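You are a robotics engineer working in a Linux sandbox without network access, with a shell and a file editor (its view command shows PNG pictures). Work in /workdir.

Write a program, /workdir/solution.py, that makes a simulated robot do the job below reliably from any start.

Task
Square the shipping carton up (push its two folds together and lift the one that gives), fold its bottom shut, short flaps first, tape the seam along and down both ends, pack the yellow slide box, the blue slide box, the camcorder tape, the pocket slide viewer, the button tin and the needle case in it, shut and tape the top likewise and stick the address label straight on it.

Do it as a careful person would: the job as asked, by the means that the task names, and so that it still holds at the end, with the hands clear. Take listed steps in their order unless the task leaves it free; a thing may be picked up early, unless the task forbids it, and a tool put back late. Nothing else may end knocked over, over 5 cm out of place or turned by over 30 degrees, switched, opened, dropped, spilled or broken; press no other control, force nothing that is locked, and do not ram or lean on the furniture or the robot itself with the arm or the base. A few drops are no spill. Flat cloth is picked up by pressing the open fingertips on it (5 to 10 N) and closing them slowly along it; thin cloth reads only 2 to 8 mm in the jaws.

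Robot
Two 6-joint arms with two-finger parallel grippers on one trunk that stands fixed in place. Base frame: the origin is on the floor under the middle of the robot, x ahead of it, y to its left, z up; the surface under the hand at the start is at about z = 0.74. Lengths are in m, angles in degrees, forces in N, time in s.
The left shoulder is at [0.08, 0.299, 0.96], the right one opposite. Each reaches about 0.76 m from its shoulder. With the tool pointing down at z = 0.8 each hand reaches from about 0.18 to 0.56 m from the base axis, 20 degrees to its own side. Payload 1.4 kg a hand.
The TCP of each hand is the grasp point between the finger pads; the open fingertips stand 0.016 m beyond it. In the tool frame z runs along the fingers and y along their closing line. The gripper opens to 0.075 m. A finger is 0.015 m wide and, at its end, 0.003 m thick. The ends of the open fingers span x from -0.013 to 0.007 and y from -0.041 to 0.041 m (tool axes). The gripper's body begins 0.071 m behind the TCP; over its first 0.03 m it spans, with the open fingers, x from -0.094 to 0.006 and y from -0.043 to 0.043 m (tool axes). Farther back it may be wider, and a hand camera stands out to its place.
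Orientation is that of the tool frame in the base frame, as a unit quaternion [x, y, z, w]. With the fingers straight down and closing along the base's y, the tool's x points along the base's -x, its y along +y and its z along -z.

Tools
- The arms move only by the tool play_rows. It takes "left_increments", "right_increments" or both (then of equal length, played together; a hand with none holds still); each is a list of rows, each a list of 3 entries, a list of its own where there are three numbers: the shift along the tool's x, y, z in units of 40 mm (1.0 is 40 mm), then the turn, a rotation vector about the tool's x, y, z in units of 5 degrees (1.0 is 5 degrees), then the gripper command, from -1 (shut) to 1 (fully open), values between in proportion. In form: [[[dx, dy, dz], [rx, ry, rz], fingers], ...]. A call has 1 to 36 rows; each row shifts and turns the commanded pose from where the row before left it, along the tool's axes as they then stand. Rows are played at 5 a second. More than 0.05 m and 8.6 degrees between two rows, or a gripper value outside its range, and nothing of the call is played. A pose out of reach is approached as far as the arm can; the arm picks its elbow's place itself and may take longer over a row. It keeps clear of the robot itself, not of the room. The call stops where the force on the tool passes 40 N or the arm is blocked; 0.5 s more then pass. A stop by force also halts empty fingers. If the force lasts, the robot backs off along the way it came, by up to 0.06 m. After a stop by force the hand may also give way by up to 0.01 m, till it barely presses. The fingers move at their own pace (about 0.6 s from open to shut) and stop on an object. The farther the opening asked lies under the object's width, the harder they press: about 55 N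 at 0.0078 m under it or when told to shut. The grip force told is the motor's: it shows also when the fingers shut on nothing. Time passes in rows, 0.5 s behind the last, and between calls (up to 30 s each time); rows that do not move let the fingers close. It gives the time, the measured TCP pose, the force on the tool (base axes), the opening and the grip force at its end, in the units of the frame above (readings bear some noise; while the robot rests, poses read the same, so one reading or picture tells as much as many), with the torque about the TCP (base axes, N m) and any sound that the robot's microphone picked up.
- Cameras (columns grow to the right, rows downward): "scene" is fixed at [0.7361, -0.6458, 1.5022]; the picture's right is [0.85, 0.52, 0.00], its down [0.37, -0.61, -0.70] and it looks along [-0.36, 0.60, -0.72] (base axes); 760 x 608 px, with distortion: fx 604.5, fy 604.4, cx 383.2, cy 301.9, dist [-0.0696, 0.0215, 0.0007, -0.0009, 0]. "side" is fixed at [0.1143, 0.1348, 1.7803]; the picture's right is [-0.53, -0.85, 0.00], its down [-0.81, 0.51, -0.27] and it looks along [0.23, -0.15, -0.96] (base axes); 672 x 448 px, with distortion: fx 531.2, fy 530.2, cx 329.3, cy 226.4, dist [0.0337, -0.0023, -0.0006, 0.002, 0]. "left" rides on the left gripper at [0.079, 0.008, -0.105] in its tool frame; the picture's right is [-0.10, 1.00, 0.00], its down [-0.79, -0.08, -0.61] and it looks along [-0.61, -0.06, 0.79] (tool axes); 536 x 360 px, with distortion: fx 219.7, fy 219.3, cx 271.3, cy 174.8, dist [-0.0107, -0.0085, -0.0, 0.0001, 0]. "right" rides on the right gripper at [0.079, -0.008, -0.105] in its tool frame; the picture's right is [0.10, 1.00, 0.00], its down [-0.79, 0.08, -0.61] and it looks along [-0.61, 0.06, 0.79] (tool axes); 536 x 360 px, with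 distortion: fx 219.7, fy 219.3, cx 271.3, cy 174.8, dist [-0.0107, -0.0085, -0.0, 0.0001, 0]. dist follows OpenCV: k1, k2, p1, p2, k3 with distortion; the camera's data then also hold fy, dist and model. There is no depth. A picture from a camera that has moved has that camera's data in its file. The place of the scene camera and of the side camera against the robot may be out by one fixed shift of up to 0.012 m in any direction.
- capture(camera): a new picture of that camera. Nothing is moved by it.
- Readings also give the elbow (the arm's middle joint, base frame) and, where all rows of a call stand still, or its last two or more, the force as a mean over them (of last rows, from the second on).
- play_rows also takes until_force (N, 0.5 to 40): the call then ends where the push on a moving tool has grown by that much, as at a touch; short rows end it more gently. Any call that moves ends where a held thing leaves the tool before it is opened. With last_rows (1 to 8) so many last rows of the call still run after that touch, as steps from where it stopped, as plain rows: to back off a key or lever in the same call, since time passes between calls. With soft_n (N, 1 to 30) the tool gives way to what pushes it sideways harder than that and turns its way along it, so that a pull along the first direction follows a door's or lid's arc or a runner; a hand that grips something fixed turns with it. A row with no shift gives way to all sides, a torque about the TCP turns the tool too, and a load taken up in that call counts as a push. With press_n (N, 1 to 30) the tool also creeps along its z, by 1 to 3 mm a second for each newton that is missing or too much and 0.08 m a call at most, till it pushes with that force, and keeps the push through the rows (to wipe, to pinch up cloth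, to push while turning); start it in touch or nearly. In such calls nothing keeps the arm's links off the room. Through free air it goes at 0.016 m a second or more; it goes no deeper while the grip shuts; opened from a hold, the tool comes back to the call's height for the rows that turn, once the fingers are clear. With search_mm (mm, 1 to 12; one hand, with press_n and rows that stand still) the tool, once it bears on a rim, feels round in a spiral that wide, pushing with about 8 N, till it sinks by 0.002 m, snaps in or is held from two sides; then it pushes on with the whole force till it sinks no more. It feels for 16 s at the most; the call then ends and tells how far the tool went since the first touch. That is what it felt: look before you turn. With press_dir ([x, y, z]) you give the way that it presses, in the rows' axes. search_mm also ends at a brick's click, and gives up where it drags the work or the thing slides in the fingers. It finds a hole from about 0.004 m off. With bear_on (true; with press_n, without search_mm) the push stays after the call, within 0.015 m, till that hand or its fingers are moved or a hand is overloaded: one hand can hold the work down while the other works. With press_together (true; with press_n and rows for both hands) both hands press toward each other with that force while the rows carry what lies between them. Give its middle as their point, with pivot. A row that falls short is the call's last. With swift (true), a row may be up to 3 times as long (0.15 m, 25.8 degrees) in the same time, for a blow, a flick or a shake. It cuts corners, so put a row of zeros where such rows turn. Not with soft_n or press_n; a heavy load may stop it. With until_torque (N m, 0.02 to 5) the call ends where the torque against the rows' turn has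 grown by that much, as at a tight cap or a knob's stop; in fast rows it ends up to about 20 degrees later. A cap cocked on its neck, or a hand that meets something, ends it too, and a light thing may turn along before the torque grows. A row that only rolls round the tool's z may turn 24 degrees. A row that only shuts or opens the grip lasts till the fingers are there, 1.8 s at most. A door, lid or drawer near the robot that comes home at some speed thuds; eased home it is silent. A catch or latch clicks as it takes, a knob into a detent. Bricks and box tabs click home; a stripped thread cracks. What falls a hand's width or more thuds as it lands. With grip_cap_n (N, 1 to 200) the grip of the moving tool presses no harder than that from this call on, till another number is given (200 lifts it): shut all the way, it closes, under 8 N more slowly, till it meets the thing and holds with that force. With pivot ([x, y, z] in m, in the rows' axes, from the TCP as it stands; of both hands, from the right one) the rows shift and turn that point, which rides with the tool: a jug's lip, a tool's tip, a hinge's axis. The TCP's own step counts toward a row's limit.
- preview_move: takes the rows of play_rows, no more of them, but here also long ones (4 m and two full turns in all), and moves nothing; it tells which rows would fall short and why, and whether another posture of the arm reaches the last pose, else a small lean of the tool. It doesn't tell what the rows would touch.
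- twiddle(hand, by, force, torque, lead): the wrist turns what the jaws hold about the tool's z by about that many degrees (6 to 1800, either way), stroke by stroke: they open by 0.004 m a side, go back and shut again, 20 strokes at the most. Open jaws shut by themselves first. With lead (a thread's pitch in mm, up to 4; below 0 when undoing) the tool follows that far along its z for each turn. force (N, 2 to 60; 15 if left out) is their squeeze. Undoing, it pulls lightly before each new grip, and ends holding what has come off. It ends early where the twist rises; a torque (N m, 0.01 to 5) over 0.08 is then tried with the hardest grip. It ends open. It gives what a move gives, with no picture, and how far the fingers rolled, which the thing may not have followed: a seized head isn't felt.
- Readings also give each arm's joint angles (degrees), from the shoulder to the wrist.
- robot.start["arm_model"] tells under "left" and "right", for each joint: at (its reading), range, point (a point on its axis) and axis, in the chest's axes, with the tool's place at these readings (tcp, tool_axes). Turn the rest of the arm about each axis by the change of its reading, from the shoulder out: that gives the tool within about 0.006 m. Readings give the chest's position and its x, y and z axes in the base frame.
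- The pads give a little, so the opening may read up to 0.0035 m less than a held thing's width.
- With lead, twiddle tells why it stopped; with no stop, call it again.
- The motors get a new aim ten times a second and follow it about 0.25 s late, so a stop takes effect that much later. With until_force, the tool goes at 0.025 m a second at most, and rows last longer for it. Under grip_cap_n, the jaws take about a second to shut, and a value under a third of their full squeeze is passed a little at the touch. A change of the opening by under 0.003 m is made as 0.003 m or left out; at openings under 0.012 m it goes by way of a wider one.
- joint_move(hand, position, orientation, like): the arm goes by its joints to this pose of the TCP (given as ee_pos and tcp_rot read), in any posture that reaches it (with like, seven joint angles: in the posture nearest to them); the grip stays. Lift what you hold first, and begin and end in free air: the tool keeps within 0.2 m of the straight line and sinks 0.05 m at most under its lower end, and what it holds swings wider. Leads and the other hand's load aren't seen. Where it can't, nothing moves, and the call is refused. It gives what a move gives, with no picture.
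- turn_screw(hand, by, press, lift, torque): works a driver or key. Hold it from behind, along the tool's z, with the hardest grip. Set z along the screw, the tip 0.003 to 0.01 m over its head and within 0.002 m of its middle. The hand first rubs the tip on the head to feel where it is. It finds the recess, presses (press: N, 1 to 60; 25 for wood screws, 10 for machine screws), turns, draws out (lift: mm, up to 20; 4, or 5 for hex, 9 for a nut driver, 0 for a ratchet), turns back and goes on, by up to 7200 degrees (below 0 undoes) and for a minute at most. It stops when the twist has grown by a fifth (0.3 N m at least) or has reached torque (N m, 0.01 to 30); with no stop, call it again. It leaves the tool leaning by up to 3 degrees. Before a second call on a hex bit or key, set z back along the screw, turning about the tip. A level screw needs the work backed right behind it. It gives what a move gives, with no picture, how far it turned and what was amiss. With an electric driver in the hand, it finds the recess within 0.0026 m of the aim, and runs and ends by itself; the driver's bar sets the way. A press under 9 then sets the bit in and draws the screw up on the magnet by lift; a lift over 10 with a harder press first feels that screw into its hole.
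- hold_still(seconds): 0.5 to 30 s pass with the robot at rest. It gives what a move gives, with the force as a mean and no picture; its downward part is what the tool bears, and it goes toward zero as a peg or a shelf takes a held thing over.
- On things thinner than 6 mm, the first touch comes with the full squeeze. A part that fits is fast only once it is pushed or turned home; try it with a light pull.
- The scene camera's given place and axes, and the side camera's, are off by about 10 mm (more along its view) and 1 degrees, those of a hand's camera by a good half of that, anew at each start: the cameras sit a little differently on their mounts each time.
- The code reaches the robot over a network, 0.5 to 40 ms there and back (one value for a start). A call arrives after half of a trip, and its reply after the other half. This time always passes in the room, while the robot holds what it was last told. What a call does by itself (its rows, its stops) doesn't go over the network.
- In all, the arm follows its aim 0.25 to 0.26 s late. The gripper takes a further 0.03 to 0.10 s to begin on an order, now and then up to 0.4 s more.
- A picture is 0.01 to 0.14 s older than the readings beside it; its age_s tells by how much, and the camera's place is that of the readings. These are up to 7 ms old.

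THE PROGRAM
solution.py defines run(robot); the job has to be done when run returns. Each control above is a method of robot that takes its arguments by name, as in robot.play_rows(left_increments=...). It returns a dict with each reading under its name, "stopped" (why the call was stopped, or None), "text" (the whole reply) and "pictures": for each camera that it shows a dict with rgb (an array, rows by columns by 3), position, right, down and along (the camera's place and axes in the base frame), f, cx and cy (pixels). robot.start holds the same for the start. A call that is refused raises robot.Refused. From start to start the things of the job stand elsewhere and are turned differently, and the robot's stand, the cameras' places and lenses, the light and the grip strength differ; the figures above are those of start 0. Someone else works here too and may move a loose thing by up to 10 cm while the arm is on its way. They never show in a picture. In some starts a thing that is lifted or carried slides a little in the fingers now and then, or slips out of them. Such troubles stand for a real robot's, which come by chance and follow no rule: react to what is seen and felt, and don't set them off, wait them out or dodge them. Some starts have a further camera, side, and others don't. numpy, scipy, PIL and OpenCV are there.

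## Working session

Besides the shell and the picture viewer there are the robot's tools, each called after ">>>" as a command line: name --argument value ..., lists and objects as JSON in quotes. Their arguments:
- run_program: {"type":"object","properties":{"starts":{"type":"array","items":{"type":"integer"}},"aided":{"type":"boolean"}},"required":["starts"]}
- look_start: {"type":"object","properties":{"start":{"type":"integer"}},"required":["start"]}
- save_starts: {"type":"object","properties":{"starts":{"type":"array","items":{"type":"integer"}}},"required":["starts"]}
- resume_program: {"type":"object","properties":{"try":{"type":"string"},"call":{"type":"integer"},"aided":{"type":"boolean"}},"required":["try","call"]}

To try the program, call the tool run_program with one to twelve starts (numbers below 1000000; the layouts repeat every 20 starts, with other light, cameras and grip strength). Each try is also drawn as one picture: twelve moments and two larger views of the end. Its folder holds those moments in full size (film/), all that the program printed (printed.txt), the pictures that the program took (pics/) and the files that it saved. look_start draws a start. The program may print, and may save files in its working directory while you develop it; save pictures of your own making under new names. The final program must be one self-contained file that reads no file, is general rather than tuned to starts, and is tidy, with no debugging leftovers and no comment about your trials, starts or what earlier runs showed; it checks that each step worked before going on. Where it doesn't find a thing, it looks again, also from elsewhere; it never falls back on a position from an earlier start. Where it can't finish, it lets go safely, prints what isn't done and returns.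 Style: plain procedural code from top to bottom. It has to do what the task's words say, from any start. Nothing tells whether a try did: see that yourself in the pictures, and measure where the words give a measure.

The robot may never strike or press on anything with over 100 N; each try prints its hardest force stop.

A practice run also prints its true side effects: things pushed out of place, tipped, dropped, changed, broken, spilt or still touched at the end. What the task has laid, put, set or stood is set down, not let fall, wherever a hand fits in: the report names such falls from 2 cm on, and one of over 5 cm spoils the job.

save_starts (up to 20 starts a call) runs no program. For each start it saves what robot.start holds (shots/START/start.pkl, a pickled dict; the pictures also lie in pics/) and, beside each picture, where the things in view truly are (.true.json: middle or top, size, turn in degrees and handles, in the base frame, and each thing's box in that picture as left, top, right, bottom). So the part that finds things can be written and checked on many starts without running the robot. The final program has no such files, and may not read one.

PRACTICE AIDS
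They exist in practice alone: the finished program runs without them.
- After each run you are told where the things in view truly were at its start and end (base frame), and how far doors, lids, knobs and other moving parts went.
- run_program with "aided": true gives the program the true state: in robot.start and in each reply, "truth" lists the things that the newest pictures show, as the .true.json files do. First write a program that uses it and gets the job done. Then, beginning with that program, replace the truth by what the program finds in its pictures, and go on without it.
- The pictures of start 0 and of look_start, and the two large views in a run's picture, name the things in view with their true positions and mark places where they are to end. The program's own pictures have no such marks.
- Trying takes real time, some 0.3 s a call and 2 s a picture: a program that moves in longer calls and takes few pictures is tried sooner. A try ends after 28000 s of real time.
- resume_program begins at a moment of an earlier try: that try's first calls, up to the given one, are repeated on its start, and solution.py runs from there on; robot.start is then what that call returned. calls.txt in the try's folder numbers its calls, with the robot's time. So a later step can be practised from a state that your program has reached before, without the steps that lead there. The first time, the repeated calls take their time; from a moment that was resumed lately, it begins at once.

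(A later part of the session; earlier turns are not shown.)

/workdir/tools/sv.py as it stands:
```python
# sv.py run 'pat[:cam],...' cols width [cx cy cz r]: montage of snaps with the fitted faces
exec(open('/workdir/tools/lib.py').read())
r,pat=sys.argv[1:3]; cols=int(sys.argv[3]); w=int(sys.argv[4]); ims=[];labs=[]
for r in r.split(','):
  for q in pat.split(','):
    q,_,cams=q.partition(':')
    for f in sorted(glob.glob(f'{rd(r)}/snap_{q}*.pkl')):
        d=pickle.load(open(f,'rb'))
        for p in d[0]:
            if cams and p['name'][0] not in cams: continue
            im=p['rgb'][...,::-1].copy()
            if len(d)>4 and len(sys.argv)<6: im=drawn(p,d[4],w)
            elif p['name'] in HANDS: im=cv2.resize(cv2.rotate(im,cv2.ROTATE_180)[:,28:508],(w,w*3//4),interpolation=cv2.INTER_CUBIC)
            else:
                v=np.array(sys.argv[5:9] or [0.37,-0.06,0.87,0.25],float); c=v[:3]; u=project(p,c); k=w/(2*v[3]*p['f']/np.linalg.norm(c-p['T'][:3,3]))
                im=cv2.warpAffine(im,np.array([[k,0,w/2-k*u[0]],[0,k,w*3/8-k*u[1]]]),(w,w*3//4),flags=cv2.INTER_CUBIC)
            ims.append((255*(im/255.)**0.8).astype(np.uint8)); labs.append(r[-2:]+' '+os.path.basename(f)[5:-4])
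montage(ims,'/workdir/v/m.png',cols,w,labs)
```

```bash
cd /workdir; grep -v "^sweep" runs/063_start9/log.txt | tail -n +11 | cut -c1-210
```

```text
cpu 23.217795386000002
CHECK cal 51 t 67.0
1 flat by [-1.  2. -1.] [-0.2  0.4] s0.48 [0.31, 0.06, 0.751] bw=178 lw=2 rw=2
rise 0.003 [ 0.116 -0.011  0.748] {'left': np.float64(0.744513018229852), 'right': np.float64(0.7436907638199475)}
test
      l [0.423 0.072 0.747] e[3 2 1] f[  0  -1 -17] w0.0 r [ 0.433 -0.181  0.743] e[ 2 -3 -2] f[0 0 2] w75.0
test
      l [0.423 0.072 0.747] e[3 2 1] f[  0  -1 -17] w0.0 r [ 0.43  -0.179  0.743] e[-1 -5 -3] f[0 0 2] w75.0
test
      l [0.423 0.072 0.747] e[3 2 1] f[  0  -1 -17] w0.0 r [ 0.43  -0.173  0.745] e[ 0 -3 -1] f[0 1 1] w75.0
test
      l [0.423 0.072 0.747] e[3 2 1] f[  0  -1 -17] w0.0 r [ 0.431 -0.173  0.746] e[ 0 -5  0] f[0 2 1] w75.0
test
      l [0.423 0.072 0.747] e[3 2 1] f[  0  -1 -17] w0.0 r [ 0.43  -0.173  0.747] e[ 0 -5  1] f[0 2 1] w75.0
test
      l [0.423 0.072 0.747] e[2 2 1] f[  0  -1 -17] w0.0 r [ 0.43  -0.173  0.748] e[ 0 -5  2] f[0 3 0] w75.0
test
      l [0.423 0.072 0.747] e[2 2 1] f[  0  -1 -17] w0.0 r [ 0.43  -0.172  0.748] e[ 0 -5  2] f[ 0  4 -1] w75.0
2 pin None None None bw=177 lw=3 rw=3
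      l [0.423 0.072 0.747] e[2 2 1] f[  0  -1 -17] w0.0 r [ 0.43  -0.172  0.748] e[ 0 -5  2] f[ 0  4 -1] w75.0
3 lifted None None None btf=-2 bw=120 ftf=-1 lw=59 rtf=7 rw=59
      l [0.423 0.07  0.747] e[2 0 1] f[ -1  -6 -16] w0.0 r [ 0.426 -0.089  0.86 ] e[-1 14 -5] f[0 3 2] w75.0
4 flat by [-5. -2. -3.] [ 1.9 18.1] s0.44 [0.305, 0.058, 0.751] btf=-1 bw=160 lw=19 rtf=1 rw=19
CHECK open0 104 t 144.1
5 beside [0.305, 0.058, 0.751] -89.0 0 bw=160 lw=19 rtf=1 rw=19
      l [0.292 0.197 0.751] e[-1  0 -1] f[ 0  0 -2] w0.0 r [ 0.32  -0.194  0.777] e[-4  2  3] f[ 0  0 -2] w0.0
6 over [0.376, -0.032, 0.759] -86.0 4 btf=-2 bw=45 ltf=5 lw=135 rtf=1 rw=135
      l [0.364 0.114 0.749] e[-6 -1 -2] f[ 0 -1 -1] w0.0 r [ 0.383 -0.027  0.866] e[1 5 9] f[ 1  2 -5] w0.0
    seek [ -0.004  -0.021   0.002   0.637 -16.904   0.088   2.289  -1.688  -0.633] 0.35121155729032916 [  0.001  -0.024  -0.001   1.502 -18.895  -1.291  -0.859  -0.206   1.297] 0.40615604503716535
7 carton [ 0.375 -0.021  0.826] -84.6 by [ -4. -21.   2.] 0.6 th 68 [ 0.  2. -2. -1.] s0.35 vs truth [ 2. 24. -1.] 3.0 tilt 0 bw=114 ltf=1 lw=65 rtf=1 rw=65
CHECK tube 122 t 171.9
  STOP 126 stopped in row 4 (left hand): the held thing left the tool; the commanded pose is now the measured one
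8 tipped [0.394, -0.043, 0.792] -82.0 20 bbf=-4 bw=106 lw=73 rw=73
      l [ 0.363 -0.089  0.97 ] e[-2 -1 -5] f[0 0 0] w2.7 r [ 0.277 -0.298  1.052] e[ 0  2 -4] f[-2  0  5] w0.0
CHECK stood 138 t 197.8
9 tape gun [ 0.356 -0.282  0.781] 8 [0.85 0.72] vs truth [12. 17.  3.] 4 tilt 0
10 carton [0.333 0.002 0.873] -60.8 by [  0. -11.   1.] 1.2 th 75 [ 2. -0. -2. -2.] s0.56 vs truth [ 2. 18. -0.] 4.1 tilt 0 bw=103 lw=76
CHECK aside 156 t 214.7
take
      l [0.244 0.008 0.979] e[ 1 -1  1] f[0 0 0] w2.6 r [ 0.358 -0.271  0.849] e[ 0  0 -9] f[-3 -4  6] w49.8
11 carton [ 0.336 -0.061  0.873] -62.9 by [-4.  4. -1.] -0.9 th 81 [ 0. -0. -1.  1.] s0.57 vs truth [ 1. 20. -2.] 2.7 tilt 1 fbf=-1 ftf=1 lw=81
12 right0 [0.266, -0.119, 0.878] -65.0 92 bw=92 fbf=-1 lw=87 rbf=8 rw=87
      l [ 0.254 -0.059  0.982] e[ 3 -2  4] f[ 1 -2  1] w2.6 r [ 0.352 -0.19   0.974] e[ 0 -2  0] f[-1  1  3] w0.0
13 right15 [0.267, -0.118, 0.877] -64.0 92 bw=92 fbf=-1 lw=87 rbf=23 rw=87
      l [ 0.255 -0.058  0.982] e[ 4 -2  4] f[ 2 -5  1] w2.6 r [ 0.347 -0.175  0.972] e[ 0 -1 -1] f[-2  3  2] w0.0
14 right35 [0.268, -0.117, 0.877] -64.0 91 bw=92 fbf=-2 lw=87 rbf=39 rw=87
      l [ 0.255 -0.057  0.982] e[ 5 -1  4] f[ 1 -4  1] w2.6 r [ 0.341 -0.16   0.963] e[ 0 -5 -3] f[-1  3  0] w0.0
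15 right60 [0.268, -0.113, 0.874] -64.0 90 bw=93 lw=86 rbf=58 rw=86
      l [ 0.254 -0.055  0.98 ] e[4 1 2] f[ 1 -3  1] w2.6 r [ 0.334 -0.145  0.946] e[-7 -8 -3] f[ 0  2 -2] w0.0
16 right85 [0.27, -0.112, 0.874] -64.0 90 bbf=-1 bw=92 fbf=-1 lw=87 rbf=81 rw=87
      l [ 0.254 -0.055  0.98 ] e[4 1 2] f[ 0 -1  1] w2.6 r [ 0.332 -0.135  0.924] e[-13  -9  -2] f[ 2  0 -4] w0.0
17 right105 [0.272, -0.111, 0.874] -64.0 90 bbf=-1 bw=92 fbf=-1 lw=87 rbf=103 rw=87
      l [ 0.255 -0.054  0.98 ] e[5 2 2] f[-1  0  1] w2.6 r [ 0.335 -0.134  0.902] e[-17 -10  -4] f[ 3 -1 -2] w0.0
18 carton [ 0.343 -0.065  0.873] -61.4 by [ 7. -4.  3.] 1.5 th 86 [ 2. 54.  1.  2.] s0.54 vs truth [ 5. 14. -2.] 3.3 tilt 1 bbf=-1 bw=92 fbf=-1 lw=87 rbf=58 rw=87
take
      l [ 0.251 -0.057  0.98 ] e[ 1 -1  2] f[ 0 -1  1] w2.7 r [ 0.313 -0.177  0.971] e[-1  0  2] f[ 0 -1  4] w3.0
19 left0 [0.268, -0.112, 0.874] -65.0 88 bbf=-1 fbf=-3 lbf=5 lw=86 rbf=58 rw=86
      l [0.264 0.015 0.978] e[ 0 -3  4] f[ 1 -2 -1] w0.0 r [ 0.313 -0.177  0.971] e[-1  1  2] f[-1  1  4] w2.6
20 left15 [0.269, -0.112, 0.874] -65.0 88 bbf=-2 bw=94 fbf=-3 lbf=18 lw=85 rbf=58 rw=85
      l [0.271 0.002 0.978] e[ 1 -2  5] f[ 2 -5 -3] w0.0 r [ 0.313 -0.177  0.971] e[-2  0  2] f[-2  4  4] w2.6
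21 left35 [0.267, -0.115, 0.874] -65.0 90 bbf=-2 bw=94 fbf=-4 lbf=33 lw=85 rbf=58 rw=85
      l [ 0.276 -0.011  0.967] e[-2  1  1] f[ 2 -4 -4] w0.0 r [ 0.313 -0.179  0.971] e[-2 -1  2] f[-2  3  4] w2.6
22 left60 [0.267, -0.117, 0.873] -65.0 90 bbf=-2 bw=94 fbf=-4 lbf=55 lw=85 rbf=58 rw=85
      l [ 0.282 -0.027  0.951] e[-8 -1  2] f[ 2 -3 -6] w0.0 r [ 0.313 -0.179  0.97 ] e[-1 -2  2] f[-2  2  4] w2.6
23 left85 [0.268, -0.117, 0.873] -66.0 90 bbf=-1 bw=92 fbf=-4 lbf=85 lw=87 rbf=58 rw=87
      l [ 0.286 -0.034  0.928] e[-12  -1   2] f[ 2 -1 -7] w0.0 r [ 0.314 -0.179  0.97 ] e[ 0 -2  2] f[-1  0  4] w2.6
24 left105 [0.268, -0.117, 0.873] -66.0 90 bw=92 fbf=-4 lbf=122 lw=87 rbf=58 rw=87
      l [ 0.288 -0.026  0.899] e[-14   5  -8] f[ 0  2 -4] w0.0 r [ 0.314 -0.179  0.97 ] e[ 0 -2  2] f[ 0 -1  4] w2.6
25 carton [ 0.345 -0.068  0.873] -61.5 by [ 1. -3.  0.] -0.2 th 91 [69. 58. -3. -1.] s0.60 vs truth [ 7. 18. -0.] 3.9 tilt 0 bbf=-1 fbf=-4 lbf=70 lw=90 rbf=58 rtf=1 rw=90
take
      l [ 0.234 -0.023  0.972] e[-1  0 -1] f[-1  0  1] w2.7 r [ 0.315 -0.179  0.97 ] e[ 0 -1  2] f[-1  0  4] w2.9
CHECK shorts0 229 t 281.1
26 carton [ 0.344 -0.074  0.873] -61.6 by [-0. -6. -1.] -0.1 th 90 [66. 60.  2.  0.] s0.59 vs truth [ 7. 12. -0.] 3.6 tilt 0 bbf=-1 fbf=-1 lbf=70 lw=89 rbf=58 rw=89
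27 iron [0.266, -0.118, 0.873] -65.0 90 bbf=-1 bw=90 fbf=-1 lbf=90 lw=89 rbf=93
      l [ 0.233 -0.023  0.972] e[-2  0 -1] f[0 1 1] w2.6 r [ 0.361 -0.068  0.919] e[ 1  0 -2] f[ 0 -1 -2] w0.0
28 half [0.266, -0.117, 0.873] -66.0 90 bbf=-1 bw=90 fbf=43 lbf=91 lw=89 rbf=94
      l [ 0.262 -0.007  0.958] e[-5  4  1] f[0 3 0] w2.7 r [ 0.362 -0.067  0.918] e[ 2  1 -2] f[ 0 -1 -2] w0.0
29 moved [0.363, -0.14, 0.874] -50.0 90 bbf=-1 bw=90 fbf=44 lbf=86 lw=89 rbf=86
      l [ 0.336 -0.03   0.956] e[-4  5 -1] f[ 0  1 -1] w2.6 r [ 0.364 -0.09   1.01 ] e[  0   2 -10] f[-1 -3  2] w0.0
30 carton [ 0.426 -0.069  0.873] -47.6 by [-4.  6. -2.] -1.6 th 91 [88. 87. 45. -0.] s0.54 vs truth [ 3. 22. -0.] 2.5 tilt 1 bbf=-1 fbf=44 lbf=86 lw=89 rbf=86 rw=89
31 front68 [0.371, -0.138, 0.887] -50.0 94 bbf=-11 fbf=60 lbf=87 lw=90 rbf=88 rw=90
      l [ 0.351 -0.019  0.953] e[ 7  1 12] f[-2  2  0] w3.0 r [ 0.443 -0.126  0.95 ] e[ 4 -1  6] f[-1 -1  1] w0.0
  TXT 255 left hand out of reach, approached as far as the arm can: row 1 (row 1: the arm can't take that pose from this posture; short by 0.0 m and 5.0 degrees)
    seek [ 0.019  0.01  -0.006  2.164 -0.023 -3.143 -1.831  4.342  0.586] 0.32597338792212605 [ 0.01   0.061  0.001 -3.24  -0.011 -2.506 -2.907  4.709  0.421] 0.6020843999989216
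32 carton [ 0.436 -0.008  0.873] -50.8 by [10. 61.  1.] -3.2 th 91 [87. 87. 95.  0.] s0.33 vs truth [-0. 22.  0.] 0.9 tilt 0 fbf=39 ftf=-1 lbf=86 lw=89 rw=89
take
      l [0.434 0.112 0.973] e[ 0 -1  0] f[-1  1  2] w2.6 r [ 0.359 -0.154  0.829] e[-84 -32 -94] f[-2 -3  9] w0.0
33 back70 [0.461, -0.048, 0.835] -53.0 39 bbf=21 bw=90 fbf=21 lbf=82 lw=89 rbf=82
      l [0.398 0.063 0.981] e[  2 -20  42] f[  2   5 -14] w2.6 r [ 0.357 -0.157  0.828] e[-86 -35 -95] f[-1 -2  9] w0.0
CHECK folded 287 t 348.7
```

```bash
cd /workdir && for s in 14 1; do echo == $s; grep -E "^rise" runs/063_start$s/log.txt | cut -c1-60; sed -n '/lifted/,/right105/p' runs/063_start$s/log.txt | cut -c1-190; done; echo == 8;  grep -E "^rise" runs/063_start8/log.txt | cut -c1-60; sed -n '/lifted/,/tipped/p' runs/063_start8/log.txt | cut -c1-190
```

```text
== 14
rise 0.0023 [ 0.115 -0.011  0.751] {'left': np.float64(0.748
3 lifted None None None btf=-2 bw=120 ftf=-1 lw=59 rtf=8 rw=59
      l [0.424 0.039 0.751] e[1 0 0] f[ -1  -6 -16] w0.0 r [ 0.424 -0.118  0.864] e[-3 16 -6] f[0 2 3] w75.2
4 flat by [-5. -3. -1.] [ 1.9 18. ] s0.37 [0.307, 0.04, 0.751] btf=-1 bw=160 lw=19 rtf=1 rw=19
CHECK open0 102 t 142.7
5 beside [0.307, 0.04, 0.751] -88.0 0 lw=19 rtf=1 rw=19
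      l [0.298 0.169 0.753] e[0 0 1] f[ 0  0 -2] w0.0 r [ 0.322 -0.227  0.775] e[ 0 -2  1] f[ 0  0 -3] w0.0
6 over [0.377, -0.049, 0.759] -86.0 4 bw=45 ltf=3 lw=135 rtf=1 rw=135
      l [0.37  0.087 0.75 ] e[-3  2  0] f[ 0 -4 -3] w0.0 r [ 0.386 -0.069  0.858] e[ 4 -6  2] f[ 0  4 -3] w0.0
7 carton [ 0.376 -0.035  0.826] -86.4 by [-4. -5.  1.] 0.0 th 89 [-1. -1. -1. -4.] s0.41 vs truth [ 2.  6. -2.] 0.6 tilt 0 btf=-1 bw=88 ltf=1 lw=91 rw=91
CHECK tube 120 t 170.5
  STOP 124 stopped in row 4 (left hand): the held thing left the tool; the commanded pose is now the measured one
8 tipped [0.382, -0.041, 0.8] -88.0 24 bbf=-1 btf=-1 bw=90 lw=89 rw=89
      l [ 0.358 -0.05   0.981] e[-3 -2 -5] f[ 2 -1  0] w2.8 r [ 0.278 -0.3    1.055] e[ 1  0 -1] f[-2  0  4] w0.0
CHECK stood 133 t 190.7
9 tape gun [ 0.358 -0.311  0.78 ] 7 [0.79 0.81] vs truth [4. 4. 2.] 2 tilt 0
10 carton [ 0.352 -0.056  0.873] -62.6 by [3. 7. 2.] -0.6 th 89 [-1. -2. -1. -1.] s0.55 vs truth [ 2.  8. -0.] -0.0 tilt 0 bw=91 lw=88 rw=88
CHECK aside 150 t 206.5
take
      l [ 0.263 -0.047  0.977] e[ 0 -1 -1] f[0 0 0] w2.4 r [ 0.357 -0.272  0.848] e[ -1   0 -10] f[-3 -4  6] w49.6
11 carton [ 0.341 -0.068  0.873] -61.1 by [ 1. -3. -1.] 0.9 th 88 [-1.  1. -3. -0.] s0.57 vs truth [ 1.  2. -1.] 1.3 tilt 0 bw=92 lw=87
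12 right0 [0.274, -0.112, 0.878] -62.0 91 bw=91 fbf=-1 lw=88 rbf=5 rw=88
      l [ 0.252 -0.06   0.981] e[ 2 -4  3] f[ 1 -2  0] w2.4 r [ 0.357 -0.19   0.973] e[-2  0 -1] f[-1  0  4] w0.0
13 right15 [0.275, -0.111, 0.878] -62.0 91 bw=78 fbf=-1 lw=101 rbf=14 rw=101
      l [ 0.253 -0.06   0.981] e[ 3 -4  3] f[ 2 -4  0] w2.4 r [ 0.35  -0.178  0.973] e[-2 -1 -1] f[-2  3  3] w0.0
14 right35 [0.274, -0.105, 0.874] -62.0 90 bw=78 lw=101 rbf=16 rw=101
      l [ 0.251 -0.056  0.978] e[1 0 0] f[ 2 -5  0] w2.4 r [ 0.349 -0.172  0.965] e[  5 -12  -1] f[-3  5  1] w0.0
15 right60 [0.274, -0.105, 0.874] -61.0 90 bw=78 fbf=-1 lw=101 rbf=20 rw=101
      l [ 0.251 -0.056  0.978] e[0 0 0] f[ 1 -3  0] w2.4 r [ 0.355 -0.166  0.955] e[ 14 -25   6] f[-3  6 -6] w0.0
16 right85 [0.275, -0.102, 0.873] -61.0 90 fbf=-2 lw=101 rbf=24 rtf=1 rw=101
      l [ 0.249 -0.054  0.978] e[-1  2  0] f[ 0 -2  0] w2.8 r [ 0.365 -0.161  0.937] e[ 21 -32  11] f[-2  5 -8] w0.0
17 right105 [0.274, -0.101, 0.873] -61.0 90 fbf=-3 lw=100 rbf=27 rtf=1 rw=100
== 1
rise 0.0024 [ 0.115 -0.01   0.748] {'left': np.float64(0.745
3 lifted [0.299, 0.114, 0.752] -88.0 1 btf=-1 bw=121 ftf=-1 ltf=1 rtf=7 rw=58
      l [0.412 0.116 0.749] e[1 1 1] f[ -1  -5 -15] w0.0 r [ 0.415 -0.045  0.865] e[ 0 13 -3] f[-1  3  2] w75.0
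4 flat by [-6. -3. -1.] [ 2.5 17.9] s0.40 [0.299, 0.114, 0.751] btf=-1 bw=160 ltf=1 lw=19 rtf=1 rw=19
CHECK open0 107 t 149.2
5 beside [0.299, 0.114, 0.751] -88.0 0 ltf=1 lw=19 rtf=1 rw=19
      l [0.287 0.246 0.751] e[4 1 0] f[ 0  0 -1] w0.0 r [ 0.309 -0.147  0.774] e[-1  2  1] f[ 0  0 -2] w0.0
6 over [0.369, -0.016, 0.759] -90.0 4 ltf=1 lw=135 rtf=1 rw=135
      l [0.365 0.123 0.749] e[ 3  2 -2] f[ 1 -4 -2] w0.0 r [ 0.372 -0.034  0.854] e[-1 -7 -3] f[ 0  4 -1] w0.0
7 carton [0.361 0.003 0.826] -89.6 by [-9. -2. -0.] -3.7 th 91 [-1. -1.  2. -2.] s0.49 vs truth [-3.  7. -2.] 1.6 tilt 0 btf=-1 bw=88 ltf=1 lw=91
CHECK tube 126 t 178.4
  STOP 130 stopped in row 4 (left hand): the held thing left the tool; the commanded pose is now the measured one
8 tipped [0.374, -0.001, 0.799] -92.0 24 bbf=-1 bw=89 lw=90 rw=90
      l [ 0.344 -0.004  0.982] e[-2  0 -4] f[-1  2  1] w2.7 r [ 0.275 -0.297  1.056] e[-2  3  1] f[-1  0  2] w0.0
CHECK stood 139 t 199.6
9 tape gun [ 0.346 -0.232  0.778] 6 [0.8  0.74] vs truth [ 2. 10.  0.] 1 tilt 0
10 carton [0.344 0.015 0.873] -62.0 by [-7. 11. -0.] -0.0 th 87 [ 1. -1.  0. -2.] s0.62 vs truth [-5.  7. -0.] 1.3 tilt 0 bw=92 lw=87
CHECK aside 156 t 217.1
take
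      l [0.256 0.023 0.977] e[ 1  0 -1] f[-1  1  1] w2.4 r [ 0.355 -0.27   0.854] e[-3  2 -4] f[-2 -2  4] w49.8
11 carton [ 0.34  -0.062  0.873] -62.1 by [-0.  3. -2.] -0.1 th 87 [-2. -1. -1.  0.] s0.60 vs truth [-3.  8. -2.] 1.2 tilt 1 bw=92 fbf=-1 lw=87
12 right0 [0.275, -0.11, 0.879] -63.0 91 bw=92 fbf=-2 lw=87 rbf=9 rw=87
      l [ 0.255 -0.059  0.984] e[ 5 -3  6] f[ 1 -2  1] w2.4 r [ 0.356 -0.185  0.97 ] e[ 1 -1 -4] f[-1  1  4] w0.0
13 right15 [0.275, -0.11, 0.879] -62.0 92 bw=76 fbf=-2 lw=103 rbf=16 rw=103
      l [ 0.256 -0.059  0.984] e[ 5 -3  6] f[ 2 -5  1] w2.4 r [ 0.35  -0.174  0.969] e[ 1 -4 -4] f[-2  4  2] w0.0
14 right35 [0.275, -0.105, 0.876] -62.0 91 bw=78 fbf=-1 lw=101 rbf=19 rw=101
      l [ 0.254 -0.056  0.982] e[4 1 4] f[ 2 -5  1] w2.7 r [ 0.347 -0.169  0.964] e[  5 -15  -2] f[-2  6 -1] w0.0
15 right60 [0.276, -0.103, 0.875] -62.0 90 fbf=-2 lw=101 rbf=22 rtf=1 rw=101
      l [ 0.255 -0.055  0.981] e[4 2 3] f[ 1 -3  1] w2.7 r [ 0.353 -0.164  0.954] e[ 14 -29   5] f[-2  7 -8] w0.0
16 right85 [0.277, -0.101, 0.875] -62.0 90 fbf=-2 lw=100 rbf=27 rtf=1 rw=100
      l [ 0.254 -0.054  0.981] e[4 2 3] f[ 0 -2  0] w2.7 r [ 0.364 -0.16   0.937] e[ 22 -37  11] f[ -2   6 -11] w0.0
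17 right105 [0.277, -0.1, 0.875] -62.0 90 fbf=-3 lw=99 rbf=30 rtf=1 rw=99
== 8
rise 0.0026 [ 0.113 -0.012  0.75 ] {'left': np.float64(0.747
rise 0.0025 [ 0.113 -0.014  0.75 ] {'left': np.float64(0.747
rise 0.0035 [ 0.115 -0.012  0.751] {'left': np.float64(0.747
9 lifted [0.294, -0.099, 0.751] -85.0 0 bw=117 rtf=6 rw=63
      l [ 0.404 -0.116  0.751] e[ -2 -14   2] f[ -1  -1 -14] w0.0 r [ 0.416 -0.25   0.871] e[-3 24  2] f[0 2 4] w75.0
10 flat by [-5.  1. -0.] [ 2.4 18.8] s0.40 [0.294, -0.099, 0.751] lw=20 rtf=1 rw=20
CHECK open0 179 t 203.4
11 beside [0.294, -0.099, 0.751] -84.0 0 lw=20 rtf=1 rw=20
      l [0.273 0.024 0.751] e[-1 -2 -1] f[ 0 -2 -6] w0.0 r [ 0.318 -0.367  0.775] e[-2  0  1] f[ 0  0 -4] w0.0
12 over [0.369, -0.182, 0.759] -83.0 4 bw=45 ltf=3 lw=134 rtf=1 rw=134
      l [ 0.35  -0.055  0.751] e[-3 -2  0] f[ 1 -4 -4] w0.0 r [ 0.367 -0.209  0.853] e[-4 -9 -4] f[ 1  4 -4] w0.0
13 carton [ 0.364 -0.167  0.826] -81.3 by [-3.  2.  2.] 1.8 th 89 [-1.  1. -0. -2.] s0.44 vs truth [-4.  2. -2.] 1.6 tilt 0 btf=-1 bw=91 ltf=1 lw=88
CHECK tube 200 t 233.8
14 tipped [0.38, -0.163, 0.751] -84.0 0 bbf=1 btf=-1 bw=107 lw=72 rw=72
```

```bash
cd /workdir && python3 tools/sv.py 063_start9 '006,027:s,028,029,031,032:s' 3 420
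```

```text
(no output)
```

View /workdir/v/m.png

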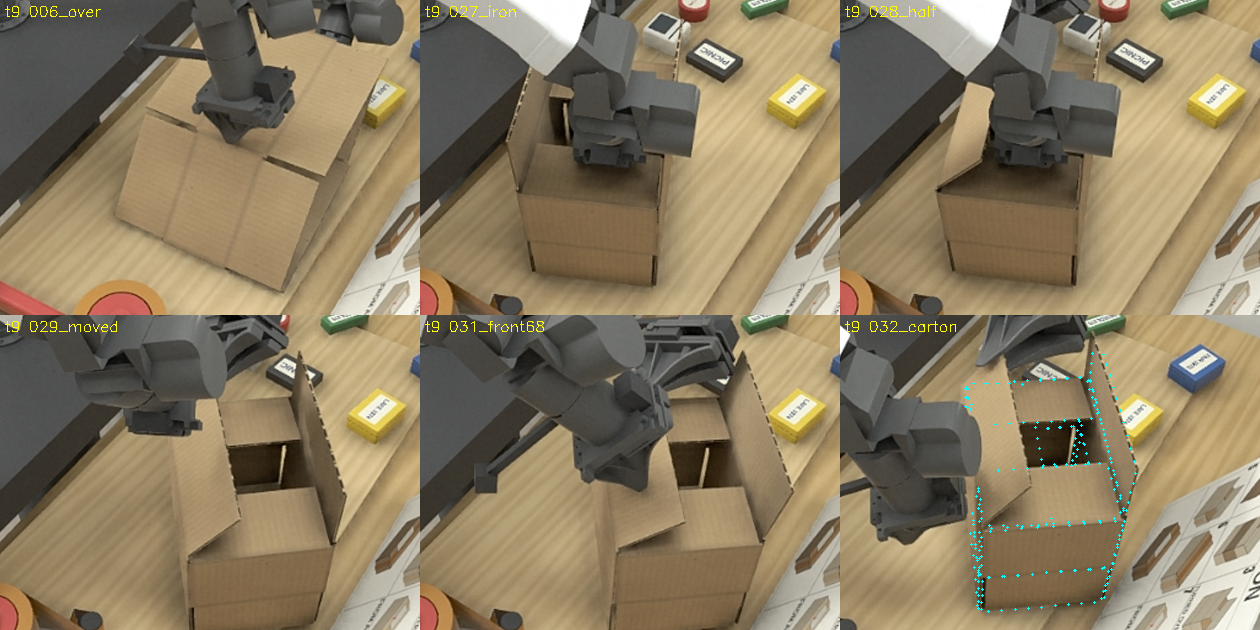

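```bash
cd /workdir && grep -A1 -E " pin |tipped|TXT|STOP" runs/063_start8/log.txt | cut -c1-200;  grep -A1 "^test" runs/063_start8/log.txt | grep " l " | head -7; python3 tools/sv.py 063_start8 '002:lr,013:l,014,015:l' 3 420 0.37 -0.17 0.87 0.25
```

```text
2 pin [0.309, -0.104, 0.751] -89.0 0 bw=178 lw=2 rw=2
      l [ 0.421 -0.114  0.75 ] e[0 0 1] f[  0   0 -16] w0.0 r [ 0.417 -0.353  0.748] e[-1 -2 -2] f[0 2 1] w75.0
--
5 pin [0.3, -0.103, 0.751] -87.0 0 bw=177 lw=2 rw=2
      l [ 0.413 -0.111  0.75 ] e[ 0 -3  1] f[  0   0 -16] w0.0 r [ 0.419 -0.347  0.75 ] e[-1 -1  0] f[0 2 2] w75.0
--
8 pin [0.295, -0.105, 0.751] -85.0 0 bw=177 lw=2 rw=2
      l [ 0.408 -0.102  0.75 ] e[2 0 1] f[  0  -2 -16] w0.0 r [ 0.423 -0.345  0.75 ] e[-1 -5  0] f[0 5 0] w75.0
--
14 tipped [0.38, -0.163, 0.751] -84.0 0 bbf=1 btf=-1 bw=107 lw=72 rw=72
      l [ 0.352 -0.183  0.982] e[ 1 -1 -5] f[-1  1  0] w0.0 r [ 0.276 -0.301  1.057] e[ 0 -1  1] f[ 0  0 -1] w0.0
      l [ 0.421 -0.114  0.75 ] e[0 0 1] f[  0   0 -16] w0.0 r [ 0.418 -0.364  0.752] e[ 0 -2  3] f[ 0  0 -2] w75.0
      l [ 0.421 -0.114  0.75 ] e[0 0 1] f[  0   0 -16] w0.0 r [ 0.419 -0.361  0.75 ] e[ 1 -3  1] f[ 0  1 -2] w75.0
      l [ 0.421 -0.114  0.75 ] e[0 0 1] f[  0   0 -16] w0.0 r [ 0.419 -0.354  0.748] e[ 0 -1 -2] f[ 0  1 -1] w75.0
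      l [ 0.421 -0.114  0.75 ] e[0 0 1] f[  0   0 -16] w0.0 r [ 0.419 -0.354  0.748] e[ 0 -2 -2] f[ 0  1 -1] w75.0
      l [ 0.421 -0.114  0.75 ] e[0 0 1] f[  0   0 -16] w0.0 r [ 0.418 -0.354  0.748] e[ 0 -2 -2] f[0 1 0] w75.0
      l [ 0.421 -0.114  0.75 ] e[0 0 1] f[  0   0 -16] w0.0 r [ 0.418 -0.353  0.748] e[-1 -2 -1] f[0 2 0] w75.0
      l [ 0.421 -0.114  0.75 ] e[0 0 1] f[  0   0 -16] w0.0 r [ 0.417 -0.353  0.748] e[-1 -2 -2] f[0 2 1] w75.0
```

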